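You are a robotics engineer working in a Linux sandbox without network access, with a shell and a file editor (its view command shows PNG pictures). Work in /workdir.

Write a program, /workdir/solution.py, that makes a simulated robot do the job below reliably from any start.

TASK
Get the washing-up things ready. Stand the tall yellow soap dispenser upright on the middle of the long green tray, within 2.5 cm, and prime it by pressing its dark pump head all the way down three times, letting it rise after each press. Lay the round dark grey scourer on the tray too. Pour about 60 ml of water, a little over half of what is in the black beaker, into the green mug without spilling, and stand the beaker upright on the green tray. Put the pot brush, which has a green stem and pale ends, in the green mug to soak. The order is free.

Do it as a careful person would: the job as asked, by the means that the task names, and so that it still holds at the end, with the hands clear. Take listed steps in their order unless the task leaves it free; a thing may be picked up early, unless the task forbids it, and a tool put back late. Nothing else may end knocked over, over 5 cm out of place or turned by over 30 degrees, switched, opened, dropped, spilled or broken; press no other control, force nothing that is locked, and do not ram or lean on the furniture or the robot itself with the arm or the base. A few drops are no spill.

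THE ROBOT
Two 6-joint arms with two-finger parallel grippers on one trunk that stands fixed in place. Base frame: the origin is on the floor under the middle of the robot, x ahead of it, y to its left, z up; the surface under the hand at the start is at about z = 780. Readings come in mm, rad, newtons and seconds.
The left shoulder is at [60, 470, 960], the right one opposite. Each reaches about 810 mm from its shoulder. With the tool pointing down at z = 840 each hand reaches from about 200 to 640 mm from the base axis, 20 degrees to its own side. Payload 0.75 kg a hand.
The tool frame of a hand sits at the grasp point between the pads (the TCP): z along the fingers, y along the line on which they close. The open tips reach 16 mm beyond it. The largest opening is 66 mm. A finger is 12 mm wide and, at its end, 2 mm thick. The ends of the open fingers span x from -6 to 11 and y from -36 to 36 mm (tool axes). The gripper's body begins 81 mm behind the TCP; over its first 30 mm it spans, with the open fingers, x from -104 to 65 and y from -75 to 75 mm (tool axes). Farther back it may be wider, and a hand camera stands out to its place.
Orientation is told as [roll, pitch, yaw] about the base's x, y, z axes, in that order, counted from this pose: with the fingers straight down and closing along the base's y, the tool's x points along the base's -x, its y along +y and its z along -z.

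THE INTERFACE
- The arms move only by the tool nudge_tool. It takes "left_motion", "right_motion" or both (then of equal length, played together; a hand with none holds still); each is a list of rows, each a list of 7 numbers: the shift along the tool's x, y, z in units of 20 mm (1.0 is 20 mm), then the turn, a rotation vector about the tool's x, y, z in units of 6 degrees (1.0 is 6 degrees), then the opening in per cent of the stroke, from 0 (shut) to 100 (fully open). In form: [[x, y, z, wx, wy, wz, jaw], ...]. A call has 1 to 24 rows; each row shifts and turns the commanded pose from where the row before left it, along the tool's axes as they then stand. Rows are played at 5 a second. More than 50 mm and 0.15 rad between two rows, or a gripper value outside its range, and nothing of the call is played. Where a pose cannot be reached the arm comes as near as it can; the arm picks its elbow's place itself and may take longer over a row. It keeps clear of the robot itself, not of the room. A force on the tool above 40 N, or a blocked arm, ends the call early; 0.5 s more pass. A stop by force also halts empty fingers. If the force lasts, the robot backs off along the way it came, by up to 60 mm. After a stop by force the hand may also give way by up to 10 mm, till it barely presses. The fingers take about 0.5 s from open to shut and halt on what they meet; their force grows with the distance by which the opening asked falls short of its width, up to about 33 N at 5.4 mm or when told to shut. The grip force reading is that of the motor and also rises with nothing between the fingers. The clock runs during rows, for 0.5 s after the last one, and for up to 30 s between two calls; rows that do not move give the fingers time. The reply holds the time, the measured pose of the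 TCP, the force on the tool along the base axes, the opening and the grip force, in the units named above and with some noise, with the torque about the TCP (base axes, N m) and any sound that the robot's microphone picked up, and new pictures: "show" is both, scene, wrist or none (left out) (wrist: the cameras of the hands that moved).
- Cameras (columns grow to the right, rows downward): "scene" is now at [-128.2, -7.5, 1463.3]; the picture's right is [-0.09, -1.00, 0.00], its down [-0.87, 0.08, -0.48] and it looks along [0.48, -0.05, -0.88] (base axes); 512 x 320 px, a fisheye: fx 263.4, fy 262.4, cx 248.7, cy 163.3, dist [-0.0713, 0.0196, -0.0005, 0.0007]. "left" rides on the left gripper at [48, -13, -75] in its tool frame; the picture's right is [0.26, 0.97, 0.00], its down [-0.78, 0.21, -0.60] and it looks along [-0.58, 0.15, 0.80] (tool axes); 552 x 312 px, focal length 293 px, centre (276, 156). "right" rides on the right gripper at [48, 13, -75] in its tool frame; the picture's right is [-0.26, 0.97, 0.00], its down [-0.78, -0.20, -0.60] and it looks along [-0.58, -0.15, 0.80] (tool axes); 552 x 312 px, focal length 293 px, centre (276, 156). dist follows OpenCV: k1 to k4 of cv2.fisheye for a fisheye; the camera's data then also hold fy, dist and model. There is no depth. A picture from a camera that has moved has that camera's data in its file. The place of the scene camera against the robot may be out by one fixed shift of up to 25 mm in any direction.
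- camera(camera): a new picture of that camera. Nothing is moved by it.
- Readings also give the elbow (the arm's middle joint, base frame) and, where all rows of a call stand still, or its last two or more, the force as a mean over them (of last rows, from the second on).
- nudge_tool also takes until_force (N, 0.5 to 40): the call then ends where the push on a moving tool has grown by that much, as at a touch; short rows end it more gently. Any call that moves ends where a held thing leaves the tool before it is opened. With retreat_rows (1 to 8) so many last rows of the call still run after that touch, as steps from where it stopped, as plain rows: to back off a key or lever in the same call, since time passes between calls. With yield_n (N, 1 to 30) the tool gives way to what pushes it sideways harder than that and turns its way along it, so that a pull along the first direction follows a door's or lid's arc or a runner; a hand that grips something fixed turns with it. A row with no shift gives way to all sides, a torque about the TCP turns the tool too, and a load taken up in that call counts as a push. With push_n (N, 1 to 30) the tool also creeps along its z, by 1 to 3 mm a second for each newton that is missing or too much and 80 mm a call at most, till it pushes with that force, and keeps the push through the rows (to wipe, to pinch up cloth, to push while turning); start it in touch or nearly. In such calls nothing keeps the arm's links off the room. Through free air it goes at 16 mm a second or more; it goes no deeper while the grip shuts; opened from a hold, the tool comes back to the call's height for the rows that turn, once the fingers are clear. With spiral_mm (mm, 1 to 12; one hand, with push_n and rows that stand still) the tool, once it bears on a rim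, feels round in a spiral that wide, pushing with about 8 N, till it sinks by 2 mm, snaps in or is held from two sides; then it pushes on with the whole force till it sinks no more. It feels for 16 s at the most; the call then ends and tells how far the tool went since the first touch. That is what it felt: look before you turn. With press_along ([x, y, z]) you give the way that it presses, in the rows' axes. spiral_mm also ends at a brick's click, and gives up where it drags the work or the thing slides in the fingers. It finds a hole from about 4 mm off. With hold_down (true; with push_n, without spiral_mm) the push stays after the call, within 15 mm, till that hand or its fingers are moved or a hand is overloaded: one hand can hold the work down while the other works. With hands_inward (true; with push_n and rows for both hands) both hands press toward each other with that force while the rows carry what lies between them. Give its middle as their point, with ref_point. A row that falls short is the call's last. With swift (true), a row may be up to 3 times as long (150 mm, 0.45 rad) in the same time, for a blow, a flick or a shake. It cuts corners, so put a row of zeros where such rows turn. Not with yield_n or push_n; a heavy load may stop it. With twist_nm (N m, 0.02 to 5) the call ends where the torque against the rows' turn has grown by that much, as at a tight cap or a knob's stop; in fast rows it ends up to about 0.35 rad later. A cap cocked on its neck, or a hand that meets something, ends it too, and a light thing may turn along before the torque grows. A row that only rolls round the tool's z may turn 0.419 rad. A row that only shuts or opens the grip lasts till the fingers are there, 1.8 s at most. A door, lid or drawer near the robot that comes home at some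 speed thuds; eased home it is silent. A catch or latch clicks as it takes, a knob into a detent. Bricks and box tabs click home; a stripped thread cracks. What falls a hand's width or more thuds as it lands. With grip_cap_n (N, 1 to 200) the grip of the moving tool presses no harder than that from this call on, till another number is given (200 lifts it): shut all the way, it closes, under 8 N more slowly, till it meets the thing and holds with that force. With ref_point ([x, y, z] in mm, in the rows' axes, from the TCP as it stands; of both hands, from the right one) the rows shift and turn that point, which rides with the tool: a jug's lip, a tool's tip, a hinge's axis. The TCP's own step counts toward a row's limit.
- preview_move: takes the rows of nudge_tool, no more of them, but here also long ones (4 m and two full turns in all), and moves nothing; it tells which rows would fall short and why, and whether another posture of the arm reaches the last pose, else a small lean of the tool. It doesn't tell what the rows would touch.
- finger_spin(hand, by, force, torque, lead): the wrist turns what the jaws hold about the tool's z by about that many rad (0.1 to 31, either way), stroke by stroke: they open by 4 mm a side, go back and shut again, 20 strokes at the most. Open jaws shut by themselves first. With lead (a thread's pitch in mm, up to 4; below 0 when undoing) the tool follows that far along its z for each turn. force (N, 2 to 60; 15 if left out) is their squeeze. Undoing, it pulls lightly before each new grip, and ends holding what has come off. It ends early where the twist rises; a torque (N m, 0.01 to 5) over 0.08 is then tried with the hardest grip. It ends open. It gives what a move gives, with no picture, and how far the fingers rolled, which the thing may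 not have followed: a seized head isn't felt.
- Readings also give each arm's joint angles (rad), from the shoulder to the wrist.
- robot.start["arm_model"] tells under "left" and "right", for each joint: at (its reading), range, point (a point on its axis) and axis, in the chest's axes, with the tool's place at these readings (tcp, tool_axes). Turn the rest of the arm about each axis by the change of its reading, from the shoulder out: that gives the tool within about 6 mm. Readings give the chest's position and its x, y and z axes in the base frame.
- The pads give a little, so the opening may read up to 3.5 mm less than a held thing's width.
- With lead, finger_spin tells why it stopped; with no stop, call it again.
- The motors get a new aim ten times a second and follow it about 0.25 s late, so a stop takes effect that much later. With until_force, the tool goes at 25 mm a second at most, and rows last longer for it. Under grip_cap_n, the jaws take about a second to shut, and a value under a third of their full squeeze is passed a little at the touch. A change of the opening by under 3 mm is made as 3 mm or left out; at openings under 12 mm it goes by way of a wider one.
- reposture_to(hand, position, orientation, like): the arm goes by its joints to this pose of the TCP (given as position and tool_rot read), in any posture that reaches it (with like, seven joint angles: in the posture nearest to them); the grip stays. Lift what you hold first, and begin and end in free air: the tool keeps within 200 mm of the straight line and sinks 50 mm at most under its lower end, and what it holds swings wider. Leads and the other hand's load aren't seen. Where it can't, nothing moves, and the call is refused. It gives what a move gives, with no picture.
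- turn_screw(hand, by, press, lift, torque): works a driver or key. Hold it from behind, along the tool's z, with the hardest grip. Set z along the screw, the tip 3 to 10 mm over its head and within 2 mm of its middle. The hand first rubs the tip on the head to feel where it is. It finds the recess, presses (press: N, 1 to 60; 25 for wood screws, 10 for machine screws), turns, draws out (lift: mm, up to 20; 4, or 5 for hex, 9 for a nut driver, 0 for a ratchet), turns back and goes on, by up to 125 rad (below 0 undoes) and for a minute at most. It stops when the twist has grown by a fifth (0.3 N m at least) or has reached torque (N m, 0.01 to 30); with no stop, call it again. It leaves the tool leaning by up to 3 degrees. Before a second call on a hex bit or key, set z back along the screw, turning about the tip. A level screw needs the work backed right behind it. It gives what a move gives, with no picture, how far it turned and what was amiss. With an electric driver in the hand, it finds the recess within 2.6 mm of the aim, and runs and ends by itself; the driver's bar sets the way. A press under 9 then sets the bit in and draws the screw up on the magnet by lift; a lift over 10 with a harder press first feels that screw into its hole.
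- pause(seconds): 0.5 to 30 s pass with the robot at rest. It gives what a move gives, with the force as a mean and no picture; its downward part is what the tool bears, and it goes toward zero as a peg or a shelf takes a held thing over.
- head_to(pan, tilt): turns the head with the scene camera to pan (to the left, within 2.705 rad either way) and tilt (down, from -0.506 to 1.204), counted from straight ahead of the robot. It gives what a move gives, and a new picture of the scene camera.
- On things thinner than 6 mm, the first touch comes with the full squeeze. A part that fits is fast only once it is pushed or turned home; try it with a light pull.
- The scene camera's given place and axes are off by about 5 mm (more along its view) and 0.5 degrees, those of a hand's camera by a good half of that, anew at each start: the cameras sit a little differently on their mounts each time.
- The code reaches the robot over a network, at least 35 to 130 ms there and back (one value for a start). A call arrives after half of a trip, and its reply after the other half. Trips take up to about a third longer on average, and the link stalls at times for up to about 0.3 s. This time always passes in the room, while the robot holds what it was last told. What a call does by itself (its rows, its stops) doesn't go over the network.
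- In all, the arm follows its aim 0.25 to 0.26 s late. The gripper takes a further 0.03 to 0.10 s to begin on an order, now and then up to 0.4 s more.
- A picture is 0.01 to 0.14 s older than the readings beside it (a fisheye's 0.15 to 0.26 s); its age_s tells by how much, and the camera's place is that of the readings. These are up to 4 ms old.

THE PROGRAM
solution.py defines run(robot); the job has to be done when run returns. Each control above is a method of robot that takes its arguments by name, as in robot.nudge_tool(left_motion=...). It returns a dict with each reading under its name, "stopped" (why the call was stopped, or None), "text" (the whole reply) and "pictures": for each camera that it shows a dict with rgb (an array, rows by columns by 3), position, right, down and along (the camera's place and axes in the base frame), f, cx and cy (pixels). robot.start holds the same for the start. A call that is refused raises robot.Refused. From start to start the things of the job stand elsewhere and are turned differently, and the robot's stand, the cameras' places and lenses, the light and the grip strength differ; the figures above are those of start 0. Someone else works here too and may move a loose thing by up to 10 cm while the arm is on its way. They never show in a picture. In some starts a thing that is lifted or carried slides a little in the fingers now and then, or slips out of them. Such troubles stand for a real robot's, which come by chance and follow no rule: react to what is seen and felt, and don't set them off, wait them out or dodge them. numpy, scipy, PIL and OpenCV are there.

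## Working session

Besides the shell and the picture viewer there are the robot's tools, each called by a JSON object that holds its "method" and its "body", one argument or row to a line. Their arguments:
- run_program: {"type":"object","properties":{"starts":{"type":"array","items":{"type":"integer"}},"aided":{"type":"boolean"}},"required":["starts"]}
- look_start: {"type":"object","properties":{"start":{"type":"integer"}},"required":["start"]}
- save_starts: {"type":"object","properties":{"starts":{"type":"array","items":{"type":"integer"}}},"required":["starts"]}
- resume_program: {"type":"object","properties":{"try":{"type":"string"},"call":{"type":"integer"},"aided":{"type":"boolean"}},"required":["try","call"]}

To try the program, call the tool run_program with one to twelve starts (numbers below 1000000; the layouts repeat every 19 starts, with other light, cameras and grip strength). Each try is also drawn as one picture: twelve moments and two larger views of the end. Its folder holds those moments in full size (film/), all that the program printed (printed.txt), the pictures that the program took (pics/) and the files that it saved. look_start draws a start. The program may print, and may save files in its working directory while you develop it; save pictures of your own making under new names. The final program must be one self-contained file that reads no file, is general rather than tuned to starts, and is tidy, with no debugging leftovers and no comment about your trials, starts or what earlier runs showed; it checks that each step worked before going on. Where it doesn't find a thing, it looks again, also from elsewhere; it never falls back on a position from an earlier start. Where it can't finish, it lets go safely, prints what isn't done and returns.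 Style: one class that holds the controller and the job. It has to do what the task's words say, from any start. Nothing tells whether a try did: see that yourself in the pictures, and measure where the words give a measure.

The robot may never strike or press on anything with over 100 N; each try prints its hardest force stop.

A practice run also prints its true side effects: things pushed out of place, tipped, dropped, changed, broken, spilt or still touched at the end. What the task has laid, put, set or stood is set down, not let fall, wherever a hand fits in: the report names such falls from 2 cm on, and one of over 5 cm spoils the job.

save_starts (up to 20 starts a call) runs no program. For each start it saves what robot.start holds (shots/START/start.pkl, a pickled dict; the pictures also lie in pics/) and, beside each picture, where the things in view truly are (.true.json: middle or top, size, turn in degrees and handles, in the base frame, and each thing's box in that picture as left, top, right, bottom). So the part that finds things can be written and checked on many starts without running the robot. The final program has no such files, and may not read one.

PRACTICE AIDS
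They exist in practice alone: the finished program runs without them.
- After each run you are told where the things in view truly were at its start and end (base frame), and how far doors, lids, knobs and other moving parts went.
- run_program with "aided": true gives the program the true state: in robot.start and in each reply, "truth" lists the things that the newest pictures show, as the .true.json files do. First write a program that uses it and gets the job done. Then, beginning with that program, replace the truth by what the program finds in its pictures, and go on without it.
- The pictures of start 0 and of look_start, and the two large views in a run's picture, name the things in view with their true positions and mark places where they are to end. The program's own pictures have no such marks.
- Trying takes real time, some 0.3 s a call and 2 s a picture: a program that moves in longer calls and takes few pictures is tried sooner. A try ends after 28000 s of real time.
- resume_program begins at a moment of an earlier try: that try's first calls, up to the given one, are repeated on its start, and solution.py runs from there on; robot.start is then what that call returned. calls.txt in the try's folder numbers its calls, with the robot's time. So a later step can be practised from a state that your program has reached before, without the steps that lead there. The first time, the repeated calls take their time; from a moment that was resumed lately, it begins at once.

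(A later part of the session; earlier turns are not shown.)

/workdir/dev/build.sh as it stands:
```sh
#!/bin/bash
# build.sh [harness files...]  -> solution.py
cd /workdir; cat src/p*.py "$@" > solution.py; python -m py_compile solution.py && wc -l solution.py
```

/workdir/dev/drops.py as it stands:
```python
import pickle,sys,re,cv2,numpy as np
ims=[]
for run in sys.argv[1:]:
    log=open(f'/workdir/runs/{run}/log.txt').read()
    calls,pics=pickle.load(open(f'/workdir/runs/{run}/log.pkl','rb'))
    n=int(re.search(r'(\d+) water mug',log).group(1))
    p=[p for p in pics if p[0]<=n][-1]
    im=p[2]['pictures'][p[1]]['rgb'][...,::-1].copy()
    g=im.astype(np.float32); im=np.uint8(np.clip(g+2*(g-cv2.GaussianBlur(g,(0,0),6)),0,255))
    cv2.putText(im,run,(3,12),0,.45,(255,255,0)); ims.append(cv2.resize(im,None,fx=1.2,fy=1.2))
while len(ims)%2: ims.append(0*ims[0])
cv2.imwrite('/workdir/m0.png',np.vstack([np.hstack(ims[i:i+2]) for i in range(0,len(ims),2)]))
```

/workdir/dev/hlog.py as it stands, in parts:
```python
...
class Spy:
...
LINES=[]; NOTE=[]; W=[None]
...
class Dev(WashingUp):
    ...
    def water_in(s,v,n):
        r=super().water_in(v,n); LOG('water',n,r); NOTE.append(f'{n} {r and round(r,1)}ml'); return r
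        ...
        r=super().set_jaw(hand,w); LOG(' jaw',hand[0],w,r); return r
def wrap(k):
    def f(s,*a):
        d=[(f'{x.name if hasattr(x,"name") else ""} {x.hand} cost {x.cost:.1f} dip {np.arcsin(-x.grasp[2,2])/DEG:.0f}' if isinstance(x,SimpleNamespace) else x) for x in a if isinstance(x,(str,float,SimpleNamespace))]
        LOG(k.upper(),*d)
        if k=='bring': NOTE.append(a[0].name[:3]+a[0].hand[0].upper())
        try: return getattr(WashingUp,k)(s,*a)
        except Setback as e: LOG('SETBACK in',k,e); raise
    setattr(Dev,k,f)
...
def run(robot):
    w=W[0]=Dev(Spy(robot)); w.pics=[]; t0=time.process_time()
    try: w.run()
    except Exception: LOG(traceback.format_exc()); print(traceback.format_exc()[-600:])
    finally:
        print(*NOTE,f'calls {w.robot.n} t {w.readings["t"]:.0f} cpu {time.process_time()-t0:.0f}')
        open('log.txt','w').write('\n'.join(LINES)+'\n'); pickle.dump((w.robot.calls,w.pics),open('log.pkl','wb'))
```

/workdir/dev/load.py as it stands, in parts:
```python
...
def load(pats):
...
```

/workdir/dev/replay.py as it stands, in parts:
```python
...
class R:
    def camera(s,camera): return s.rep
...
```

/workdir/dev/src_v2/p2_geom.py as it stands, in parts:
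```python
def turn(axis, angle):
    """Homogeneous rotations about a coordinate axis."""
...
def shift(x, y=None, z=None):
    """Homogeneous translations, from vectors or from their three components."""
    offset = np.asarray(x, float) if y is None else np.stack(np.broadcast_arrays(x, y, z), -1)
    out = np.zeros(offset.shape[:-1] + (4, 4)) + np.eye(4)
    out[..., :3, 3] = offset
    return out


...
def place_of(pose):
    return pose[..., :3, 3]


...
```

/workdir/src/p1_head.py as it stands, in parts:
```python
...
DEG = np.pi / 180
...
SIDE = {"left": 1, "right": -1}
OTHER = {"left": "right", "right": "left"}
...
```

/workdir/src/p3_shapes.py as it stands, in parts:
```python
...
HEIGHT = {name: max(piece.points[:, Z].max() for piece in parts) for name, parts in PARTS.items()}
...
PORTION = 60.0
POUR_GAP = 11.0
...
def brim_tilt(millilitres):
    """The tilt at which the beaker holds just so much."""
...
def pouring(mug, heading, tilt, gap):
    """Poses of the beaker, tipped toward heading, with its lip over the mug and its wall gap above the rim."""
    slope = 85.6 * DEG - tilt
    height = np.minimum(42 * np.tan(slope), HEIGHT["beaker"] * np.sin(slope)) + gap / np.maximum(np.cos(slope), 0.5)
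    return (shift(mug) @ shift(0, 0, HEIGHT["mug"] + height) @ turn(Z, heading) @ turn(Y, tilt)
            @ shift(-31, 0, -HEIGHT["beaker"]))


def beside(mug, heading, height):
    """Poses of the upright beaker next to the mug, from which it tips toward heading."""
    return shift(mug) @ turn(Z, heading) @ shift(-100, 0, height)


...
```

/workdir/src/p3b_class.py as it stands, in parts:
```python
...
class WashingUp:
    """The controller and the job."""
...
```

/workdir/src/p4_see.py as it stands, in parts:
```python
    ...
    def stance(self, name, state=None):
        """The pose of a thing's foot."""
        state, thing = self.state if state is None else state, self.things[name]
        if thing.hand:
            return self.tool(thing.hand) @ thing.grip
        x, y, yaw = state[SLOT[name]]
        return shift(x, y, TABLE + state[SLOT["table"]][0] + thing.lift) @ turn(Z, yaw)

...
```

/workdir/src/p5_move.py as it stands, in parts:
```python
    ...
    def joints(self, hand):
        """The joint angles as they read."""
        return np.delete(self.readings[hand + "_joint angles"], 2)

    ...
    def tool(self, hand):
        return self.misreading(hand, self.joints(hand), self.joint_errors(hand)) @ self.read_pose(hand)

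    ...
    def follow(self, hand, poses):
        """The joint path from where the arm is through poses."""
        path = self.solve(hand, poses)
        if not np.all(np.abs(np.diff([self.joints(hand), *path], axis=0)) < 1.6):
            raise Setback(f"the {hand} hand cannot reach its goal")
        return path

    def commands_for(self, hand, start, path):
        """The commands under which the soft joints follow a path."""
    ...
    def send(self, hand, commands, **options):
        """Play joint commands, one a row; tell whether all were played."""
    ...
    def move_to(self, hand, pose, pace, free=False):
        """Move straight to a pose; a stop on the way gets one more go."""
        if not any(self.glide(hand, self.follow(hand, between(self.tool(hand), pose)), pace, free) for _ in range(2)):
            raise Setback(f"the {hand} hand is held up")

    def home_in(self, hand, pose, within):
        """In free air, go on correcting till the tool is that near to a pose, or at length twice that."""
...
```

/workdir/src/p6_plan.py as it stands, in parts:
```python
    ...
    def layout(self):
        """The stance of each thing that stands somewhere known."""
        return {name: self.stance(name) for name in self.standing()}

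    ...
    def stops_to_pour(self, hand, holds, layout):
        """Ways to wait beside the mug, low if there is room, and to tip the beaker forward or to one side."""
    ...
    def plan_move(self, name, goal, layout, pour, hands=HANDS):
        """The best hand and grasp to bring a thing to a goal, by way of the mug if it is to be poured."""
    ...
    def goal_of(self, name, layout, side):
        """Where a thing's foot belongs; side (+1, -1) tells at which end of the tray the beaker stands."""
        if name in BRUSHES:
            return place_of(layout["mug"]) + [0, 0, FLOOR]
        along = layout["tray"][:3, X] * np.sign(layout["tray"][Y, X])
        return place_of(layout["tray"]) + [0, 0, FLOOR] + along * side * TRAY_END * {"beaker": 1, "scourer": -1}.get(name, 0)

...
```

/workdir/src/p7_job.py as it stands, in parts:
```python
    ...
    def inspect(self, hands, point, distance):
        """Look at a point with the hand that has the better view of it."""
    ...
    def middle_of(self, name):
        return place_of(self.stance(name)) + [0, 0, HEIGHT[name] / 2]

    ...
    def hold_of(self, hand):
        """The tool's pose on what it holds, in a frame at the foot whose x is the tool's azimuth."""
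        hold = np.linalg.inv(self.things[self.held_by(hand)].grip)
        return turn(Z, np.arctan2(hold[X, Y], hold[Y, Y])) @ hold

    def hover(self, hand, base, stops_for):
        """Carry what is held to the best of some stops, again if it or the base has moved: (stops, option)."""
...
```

View /workdir/m0.png

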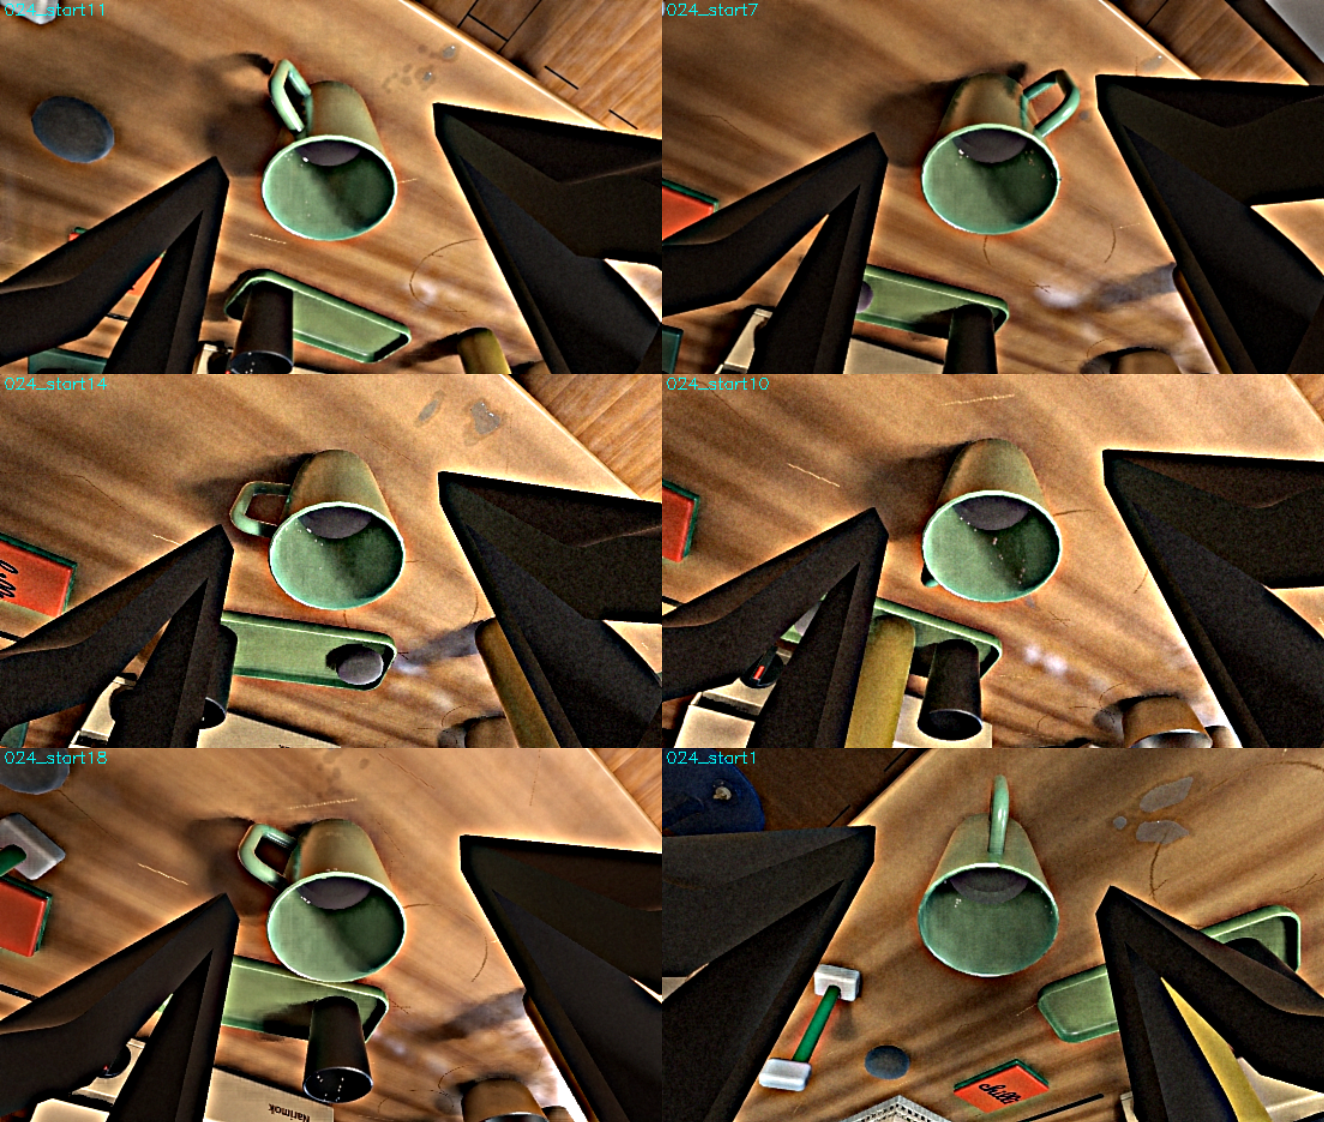

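```bash
cd /workdir
python - <<'E'
s=open('dev/hlog.py').read()
s=s.replace("""def wrap(k):
    def f(s,*a):
""","""def dump(s,name):
    pickle.dump({k:v for k,v in vars(s).items() if k not in('robot','pics')},open(name,'wb'))
def restore(robot,name,cls=None):
    w=W[0]=(cls or Dev)(Spy(robot)); w.pics=[]; vars(w).update(pickle.load(open(name,'rb'))); return w
def finish(w):
    print(*NOTE,f'calls {w.robot.n} t {w.readings["t"]:.0f} cpu {time.process_time():.0f}')
    open('log.txt','w').write('\\n'.join(LINES)+'\\n'); pickle.dump((w.robot.calls,w.pics),open('log.pkl','wb'))
def wrap(k):
    def f(s,*a):
        if k in('pour','take_stock','put_down','pick_up'): os.makedirs('st',exist_ok=True); dump(s,f'st/{s.robot.n}_{k}.pkl')
""")
s=s.replace("""        print(*NOTE,f'calls {w.robot.n} t {w.readings["t"]:.0f} cpu {time.process_time()-t0:.0f}')
        open('log.txt','w').write('\\n'.join(LINES)+'\\n'); pickle.dump((w.robot.calls,w.pics),open('log.pkl','wb'))""","        finish(w)")
open('dev/hlog.py','w').write(s)
E
cat > dev/hpre.py <<'E'

class Done(BaseException): pass
class Pre(Dev):
    def plan_order(s,todo,layout,side,known):
        c,p=WashingUp.plan_order(s,todo,layout,side,known)
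        if len(todo)==4: p=s.plan_move('beaker',s.goal_of('beaker',layout,side),layout,True)
        return c,p
    def pour(s,hand,in_beaker):
        here=s.tool(hand); foot=place_of(s.stance('beaker')); up=shift(0,0,50)@here; s.move_to(hand,up,12)
        az=np.arctan2(here[Y,Z],here[X,Z]); c=foot+[0,0,110]
        tip=lambda a: shift(c)@turn(Z,az)@turn(Y,a)@turn(Z,-az)@shift(-c)@up
        s.move_to(hand,tip(brim_tilt(in_beaker-7)+1.5*DEG),10); s.readings=s.robot.pause(seconds=3); s.move_to(hand,up,12); s.readings=s.robot.pause(seconds=3)
        stops,option=s.hover(hand,'mug',lambda:s.stops_to_pour(hand,s.hold_of(hand)[None],s.layout()))
        s.exp=dict(hand=hand,heading=stops.headings[option],side=stops.sides[option],in_beaker=in_beaker)
        mug=place_of(s.stance('mug')); s.move_to(hand,beside(mug,s.exp['heading'],HEIGHT['mug'])@turn(Z,-s.exp['side'])@s.hold_of(hand),12,free=True)
        print(s.exp,'calls',s.robot.n); dump(s,'state.pkl'); raise Done
def run(robot):
    w=W[0]=Pre(Spy(robot)); w.pics=[]
    try: w.run()
    except Done: pass
    finish(w)
E
dev/build.sh dev/hlog.py dev/hpre.py
```

```text
1687 solution.py
```

{"method": "run_program", "body": {
  "starts": [11,1],
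  "aided": true
}}

```text
start 11: the program ran to its end; ended at 135 s after 76 calls; force stops 0; side effects: spilled 6 ml or g; cup black is still touched; something was spilt; picture: runs/025_start11/film.png
truly, at the start (base frame, mm): soap dispenser middle [573.0, 164.0, 887.0], turned -92.0 degrees; sponge tray middle [623.0, -52.0, 788.0], turned 83.0 degrees; soap pump middle [556.0, 164.0, 1024.0], slid to -0.0 (shut 0.0, open 14.0); steel scourer middle [467.0, -350.0, 793.0], turned 74.0 degrees; beaker middle [392.0, 73.0, 823.0], turned -120.0 degrees; tea mug middle [363.0, -190.0, 828.0], turned -124.0 degrees; pot brush middle [372.0, -386.0, 839.0], turned 174.0 degrees; water jug middle [400.0, 409.0, 845.0], turned -90.0 degrees
truly, at the end (base frame, mm): soap dispenser middle [573.0, 164.0, 887.0], turned -92.0 degrees; sponge tray middle [623.0, -52.0, 788.0], turned 83.0 degrees; soap pump middle [556.0, 164.0, 1024.0], slid to -0.0 (shut 0.0, open 14.0); steel scourer middle [467.0, -350.0, 793.0], turned 74.0 degrees; beaker middle [281.0, -131.0, 916.0], turned 162.0 degrees; tea mug middle [363.0, -190.0, 828.0], turned -124.0 degrees; pot brush middle [372.0, -386.0, 839.0], turned 174.0 degrees; water jug middle [400.0, 409.0, 845.0], turned -90.0 degrees; chilli pouch middle [630.0, -290.0, 790.0], turned 0.0 degrees; kelp pouch middle [630.0, -290.0, 783.0], turned 0.0 degrees
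truly, parts that move: soap pump slides from 0 (shut) to 14 (open) mm: -0 at the start, -0 to -0 on the way, -0 at the end; rice cooker cook key slides from 0 (shut) to 2 (open) mm: -0 at the start, -0 to -0 on the way, -0 at the end; table stove knob turns from 0 (shut) to 150 (open) degrees: 0 at the start, 0 to 0 on the way, 0 at the end; cartridge lock lever slides from 0 (shut) to 28 (open) mm: 27.7 at the start, 27.7 to 27.7 on the way, 27.7 at the end
Trying again: the right hand cannot reach its goal.
{'hand': 'right', 'heading': np.float64(-0.49873949569184506), 'side': np.float64(0.0), 'in_beaker': np.float64(111.61536266881465)} calls 76
beaR beaker 111.0ml beaR beaker 111.6ml calls 76 t 135 cpu 13

start 1: the program ran to its end; ended at 77 s after 40 calls; force stops 0; side effects: cup black is still touched; picture: runs/025_start1/film.png
truly, at the start (base frame, mm): soap dispenser middle [534.0, 292.0, 887.0], turned -13.0 degrees; sponge tray middle [613.0, 61.0, 788.0], turned 80.0 degrees; soap pump middle [530.0, 275.0, 1024.0], slid to -0.0 (shut 0.0, open 14.0); steel scourer middle [538.0, -259.0, 793.0], turned 155.0 degrees; beaker middle [483.0, 196.0, 823.0], turned -26.0 degrees; tea mug middle [390.0, 22.0, 828.0], turned 136.0 degrees; pot brush middle [412.0, -193.0, 839.0], turned 36.0 degrees; floor fan vanes middle [62.0, -736.0, 990.0], turned to 0.0 degrees (shut 0.0, open 180.0)
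truly, at the end (base frame, mm): soap dispenser middle [534.0, 292.0, 887.0], turned -13.0 degrees; sponge tray middle [613.0, 61.0, 788.0], turned 80.0 degrees; soap pump middle [530.0, 275.0, 1024.0], slid to -0.0 (shut 0.0, open 14.0); steel scourer middle [538.0, -259.0, 793.0], turned 155.0 degrees; beaker middle [299.0, -1.0, 919.0], turned -35.0 degrees; tea mug middle [390.0, 22.0, 828.0], turned 136.0 degrees; pot brush middle [412.0, -193.0, 839.0], turned 36.0 degrees; floor fan vanes middle [62.0, -736.0, 990.0], turned to 0.0 degrees (shut 0.0, open 180.0); chilli pouch middle [680.0, -190.0, 790.0], turned 0.0 degrees
truly, parts that move: soap pump slides from 0 (shut) to 14 (open) mm: -0 at the start, -0 to -0 on the way, -0 at the end; floor fan vanes turns from 0 (shut) to 180 (open) degrees: 0 at the start, 0 to 0 on the way, 0 at the end; cartridge lock lever slides from 0 (shut) to 28 (open) mm: 27.7 at the start, 27.7 to 27.7 on the way, 27.7 at the end; table stove knob turns from 0 (shut) to 150 (open) degrees: 0 at the start, 0 to 0 on the way, 0 at the end; rice cooker cook key slides from 0 (shut) to 2 (open) mm: -0 at the start, -0 to -0 on the way, -0 at the end
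{'hand': 'left', 'heading': np.float64(0.12180591754452641), 'side': np.float64(0.0), 'in_beaker': np.float64(112.90466049851112)} calls 40
beaL beaker 112.9ml slid:bea@37:9 calls 40 t 77 cpu 8
```

```bash
cd /workdir; cat > dev/hvar.py <<'E'

import json
def run(robot):
    P=json.load(open('/workdir/dev/pour.json')); w=restore(robot,f"/workdir/runs/{P['run']}/state.pkl"); e=w.exp; hand=e['hand']
    mug=place_of(w.stance('mug'))+P.get('off',0)*np.array([np.cos(e['heading']),np.sin(e['heading']),0]); hold=turn(Z,-e['side'])@w.hold_of(hand); v=e['in_beaker']-P.get('pre',6); gap=P.get('gap',POUR_GAP)
    upright=w.tool(hand)
    low=brim_tilt(v)-9*DEG; high=brim_tilt(v-PORTION)+P['lead']*DEG
    down=np.r_[np.arange(high,low,-P['rate']*DEG)[::-1],[high]*P['dwell']]; up=np.arange(high-P['back']*DEG,low-P['back']*DEG,-P['back']*DEG)
    w.home_in(hand,pouring(mug,e['heading'],low,gap)@hold,2.5)
    path=w.follow(hand,pouring(mug,e['heading'],np.r_[down,up],gap+np.r_[0*down,0*up+6])@hold); t=w.readings['t']
    w.send(hand,w.commands_for(hand,w.joints(hand),path),swift=True); print(P,len(path),'rows',round(w.readings['t']-t,1),'s')
    w.move_to(hand,upright,12); w.readings=w.robot.pause(seconds=3)
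    w.move_to(hand,shift(0,SIDE[hand]*60,60)@upright,12)
    view=w.inspect([OTHER[hand]],w.middle_of('mug'),240); w.water_in(view,'mug')
    finish(w)
E
dev/build.sh dev/hlog.py dev/hvar.py; echo '{"run":"025_start11","rate":4,"lead":7.3,"dwell":3,"back":7}' > dev/pour.json
```

```text
1681 solution.py
```

{"method": "resume_program", "body": {
  "try": "025_start11",
  "call": 76
}}

```text
start 11: the program ran to its end; ended at 157 s after 8 calls; force stops 0; side effects: cup black is still touched; picture: runs/026_start11/film.png
truly, at the start (base frame, mm): soap dispenser middle [573.0, 164.0, 887.0], turned -92.0 degrees; sponge tray middle [623.0, -52.0, 788.0], turned 83.0 degrees; soap pump middle [556.0, 164.0, 1024.0], slid to -0.0 (shut 0.0, open 14.0); steel scourer middle [467.0, -350.0, 793.0], turned 74.0 degrees; beaker middle [392.0, 73.0, 823.0], turned -120.0 degrees; tea mug middle [363.0, -190.0, 828.0], turned -124.0 degrees; pot brush middle [372.0, -386.0, 839.0], turned 174.0 degrees; water jug middle [400.0, 409.0, 845.0], turned -90.0 degrees
truly, at the end (base frame, mm): soap dispenser middle [573.0, 164.0, 887.0], turned -92.0 degrees; sponge tray middle [623.0, -52.0, 788.0], turned 83.0 degrees; steel scourer middle [467.0, -350.0, 793.0], turned 74.0 degrees; beaker middle [280.0, -193.0, 974.0], turned 161.0 degrees; tea mug middle [363.0, -190.0, 828.0], turned -124.0 degrees; pot brush middle [372.0, -386.0, 839.0], turned 174.0 degrees; chilli pouch middle [630.0, -290.0, 790.0], turned 0.0 degrees; kelp pouch middle [630.0, -290.0, 783.0], turned 0.0 degrees; cartridge lock lever middle [733.0, -89.0, 806.0], slid to 27.7 (shut 0.0, open 28.0)
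truly, parts that move: soap pump slides from 0 (shut) to 14 (open) mm: -0 at the start, -0 to -0 on the way, -0 at the end; rice cooker cook key slides from 0 (shut) to 2 (open) mm: -0 at the start, -0 to -0 on the way, -0 at the end; table stove knob turns from 0 (shut) to 150 (open) degrees: 0 at the start, 0 to 0 on the way, 0 at the end; cartridge lock lever slides from 0 (shut) to 28 (open) mm: 27.7 at the start, 27.7 to 27.7 on the way, 27.7 at the end
{'run': '025_start11', 'rate': 4, 'lead': 7.3, 'dwell': 3, 'back': 7} 19 rows 4.4 s
mug Noneml calls 8 t 157 cpu 1
```

```bash
cd /workdir; echo '{"run":"025_start11","rate":8,"lead":14,"dwell":2,"back":12}' > dev/pour.json
```

```text
(no output)
```

{"method": "resume_program", "body": {
  "try": "025_start11",
  "call": 76
}}

```text
start 11: the program ran to its end; ended at 156 s after 8 calls; force stops 0; side effects: cup black is still touched; picture: runs/027_start11/film.png
truly, at the start (base frame, mm): soap dispenser middle [573.0, 164.0, 887.0], turned -92.0 degrees; sponge tray middle [623.0, -52.0, 788.0], turned 83.0 degrees; soap pump middle [556.0, 164.0, 1024.0], slid to -0.0 (shut 0.0, open 14.0); steel scourer middle [467.0, -350.0, 793.0], turned 74.0 degrees; beaker middle [392.0, 73.0, 823.0], turned -120.0 degrees; tea mug middle [363.0, -190.0, 828.0], turned -124.0 degrees; pot brush middle [372.0, -386.0, 839.0], turned 174.0 degrees; water jug middle [400.0, 409.0, 845.0], turned -90.0 degrees
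truly, at the end (base frame, mm): soap dispenser middle [573.0, 164.0, 887.0], turned -92.0 degrees; sponge tray middle [623.0, -52.0, 788.0], turned 83.0 degrees; steel scourer middle [467.0, -350.0, 793.0], turned 74.0 degrees; beaker middle [278.0, -192.0, 975.0], turned 157.0 degrees; tea mug middle [363.0, -190.0, 828.0], turned -124.0 degrees; pot brush middle [372.0, -386.0, 839.0], turned 174.0 degrees; chilli pouch middle [630.0, -290.0, 790.0], turned 0.0 degrees; kelp pouch middle [630.0, -290.0, 783.0], turned 0.0 degrees; cartridge lock lever middle [733.0, -89.0, 806.0], slid to 27.7 (shut 0.0, open 28.0)
truly, parts that move: soap pump slides from 0 (shut) to 14 (open) mm: -0 at the start, -0 to -0 on the way, -0 at the end; table stove knob turns from 0 (shut) to 150 (open) degrees: 0 at the start, 0 to 0 on the way, 0 at the end; cartridge lock lever slides from 0 (shut) to 28 (open) mm: 27.7 at the start, 27.7 to 27.7 on the way, 27.7 at the end
{'run': '025_start11', 'rate': 8, 'lead': 14, 'dwell': 2, 'back': 12} 12 rows 3.0 s
mug Noneml calls 8 t 156 cpu 1
```

```bash
cd /workdir; cat runs/026_start11/log.txt | cut -c1-150; python dev/drops.py 026_start11 027_start11
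```

```text
  2  glide r 11 at [ 329. -154.  925.] miss [ 0.7 -1.4  1.6] q [ 58.  14.  99. -19.  66.  91.] w 54.2
  4  glide r 9 at [ 282. -130.  913.] miss [-1.  -1.8 -1.5] q [ 78.  24. 100. -50.  80. 124.] w 54.0
  6  glide r 8 at [ 283. -189.  973.] miss [-0.8 -1.  -1.2] q [ 76.   8. 110. -50.  82. 119.] w 54.0
  7  glide l 1 at [ 354.    8. 1013.] miss [0.4 1.6 1.6] q [ 54.  30.  58.  11.  78. -42.] w 66.0
  8   grip beaker 0.85/0.3
  8 look left tra 0.89/0.4 mug 0.82/1.0 bru 0.92/1.0 sco 0.88/1.0 
  8 water mug None
```

View /workdir/m0.png

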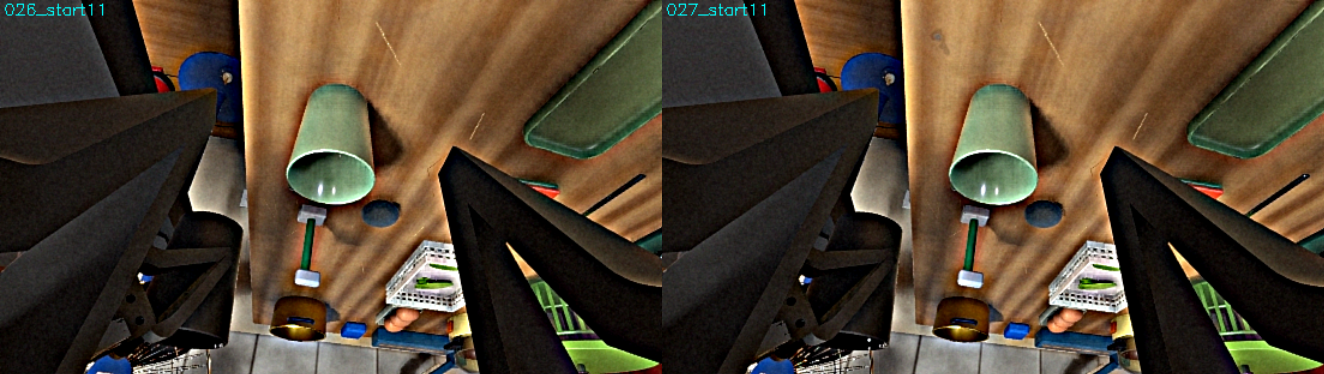

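```bash
cd /workdir; python - <<'E'
s=open('dev/hpre.py').read()
a=s.index("        here=s.tool(hand)"); b=s.index("        stops,option=s.hover")
s=s[:a]+s[b:]
s=s.replace("        print(s.exp","""        h=s.exp['heading']; s.inspect([OTHER[hand]],mug-55*np.array([np.cos(h),np.sin(h),0])+[0,0,60],300)
        print(s.exp""")
open('dev/hpre.py','w').write(s)
s=open('dev/hvar.py').read()
s=s.replace("P.get('pre',6)","0")
s=s.replace("    upright=w.tool(hand)","""    upright=w.tool(hand); ims=[]
    def snap(): ims.append(robot.camera(camera=OTHER[hand])['pictures'][OTHER[hand]]['rgb'][...,::-1])
    snap()""")
s=s.replace("hold,2.5)","hold,2.5); snap()").replace("'s')\n","'s'); snap()\n")
a=s.index("    w.move_to(hand,upright,12)")
s=s[:a]+"""    w.move_to(hand,upright,12); snap(); w.readings=w.robot.pause(seconds=4); snap()
    w.move_to(hand,shift(0,SIDE[hand]*120,60)@upright,12); snap()
    view=w.inspect([OTHER[hand]],w.middle_of('mug'),240); w.water_in(view,'mug')
    cv2.imwrite('stages.png',np.vstack([np.hstack(ims[i:i+2]) for i in (0,2,4)]))
    finish(w)
"""
s=s.replace("low=brim_tilt(v)-9*DEG","low=brim_tilt(v)-P.get('margin',9)*DEG")
open('dev/hvar.py','w').write(s)
E
dev/build.sh dev/hlog.py dev/hpre.py
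```

```text
1684 solution.py
```

{"method": "run_program", "body": {
  "starts": [1],
  "aided": true
}}

```text
start 1: the program ran to its end; ended at 61 s after 34 calls; force stops 0; side effects: cup black is still touched; picture: runs/028_start1/film.png
truly, at the start (base frame, mm): soap dispenser middle [534.0, 292.0, 887.0], turned -13.0 degrees; sponge tray middle [613.0, 61.0, 788.0], turned 80.0 degrees; soap pump middle [530.0, 275.0, 1024.0], slid to -0.0 (shut 0.0, open 14.0); steel scourer middle [538.0, -259.0, 793.0], turned 155.0 degrees; beaker middle [483.0, 196.0, 823.0], turned -26.0 degrees; tea mug middle [390.0, 22.0, 828.0], turned 136.0 degrees; pot brush middle [412.0, -193.0, 839.0], turned 36.0 degrees; floor fan vanes middle [62.0, -736.0, 990.0], turned to 0.0 degrees (shut 0.0, open 180.0)
truly, at the end (base frame, mm): soap dispenser middle [534.0, 292.0, 887.0], turned -13.0 degrees; sponge tray middle [613.0, 61.0, 788.0], turned 80.0 degrees; soap pump middle [530.0, 275.0, 1024.0], slid to -0.0 (shut 0.0, open 14.0); steel scourer middle [538.0, -259.0, 793.0], turned 155.0 degrees; beaker middle [303.0, 0.0, 920.0], turned -35.0 degrees; tea mug middle [390.0, 22.0, 828.0], turned 136.0 degrees; pot brush middle [412.0, -193.0, 839.0], turned 36.0 degrees; chilli pouch middle [680.0, -190.0, 790.0], turned 0.0 degrees
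truly, parts that move: soap pump slides from 0 (shut) to 14 (open) mm: -0 at the start, -0 to -0 on the way, -0 at the end; floor fan vanes turns from 0 (shut) to 180 (open) degrees: 0 at the start, 0 to 0 on the way, 0 at the end; cartridge lock lever slides from 0 (shut) to 28 (open) mm: 27.7 at the start, 27.7 to 27.7 on the way, 27.7 at the end; table stove knob turns from 0 (shut) to 150 (open) degrees: 0 at the start, 0 to 0 on the way, 0 at the end; rice cooker cook key slides from 0 (shut) to 2 (open) mm: -0 at the start, -0 to -0 on the way, -0 at the end
{'hand': 'left', 'heading': np.float64(0.12154570785547703), 'side': np.float64(0.0), 'in_beaker': np.float64(113.41241851224697)} calls 34
beaL beaker 113.4ml stop@29:None calls 34 t 61 cpu 9
```

```bash
cd /workdir; ls; ls runs | tail -15; cat dev/build.sh
```

```text
__pycache__
dev
m0.png
m1.png
m2.png
m3.png
pics
runs
shots
solution.py
src
start0
summ.py
023_start9
024_start0
024_start1
024_start10
024_start11
024_start12
024_start14
024_start18
024_start2
024_start7
025_start1
025_start11
026_start11
027_start11
028_start1
#!/bin/bash
# build.sh [harness files...]  -> solution.py
cd /workdir; cat src/p*.py "$@" > solution.py; python -m py_compile solution.py && wc -l solution.py
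```

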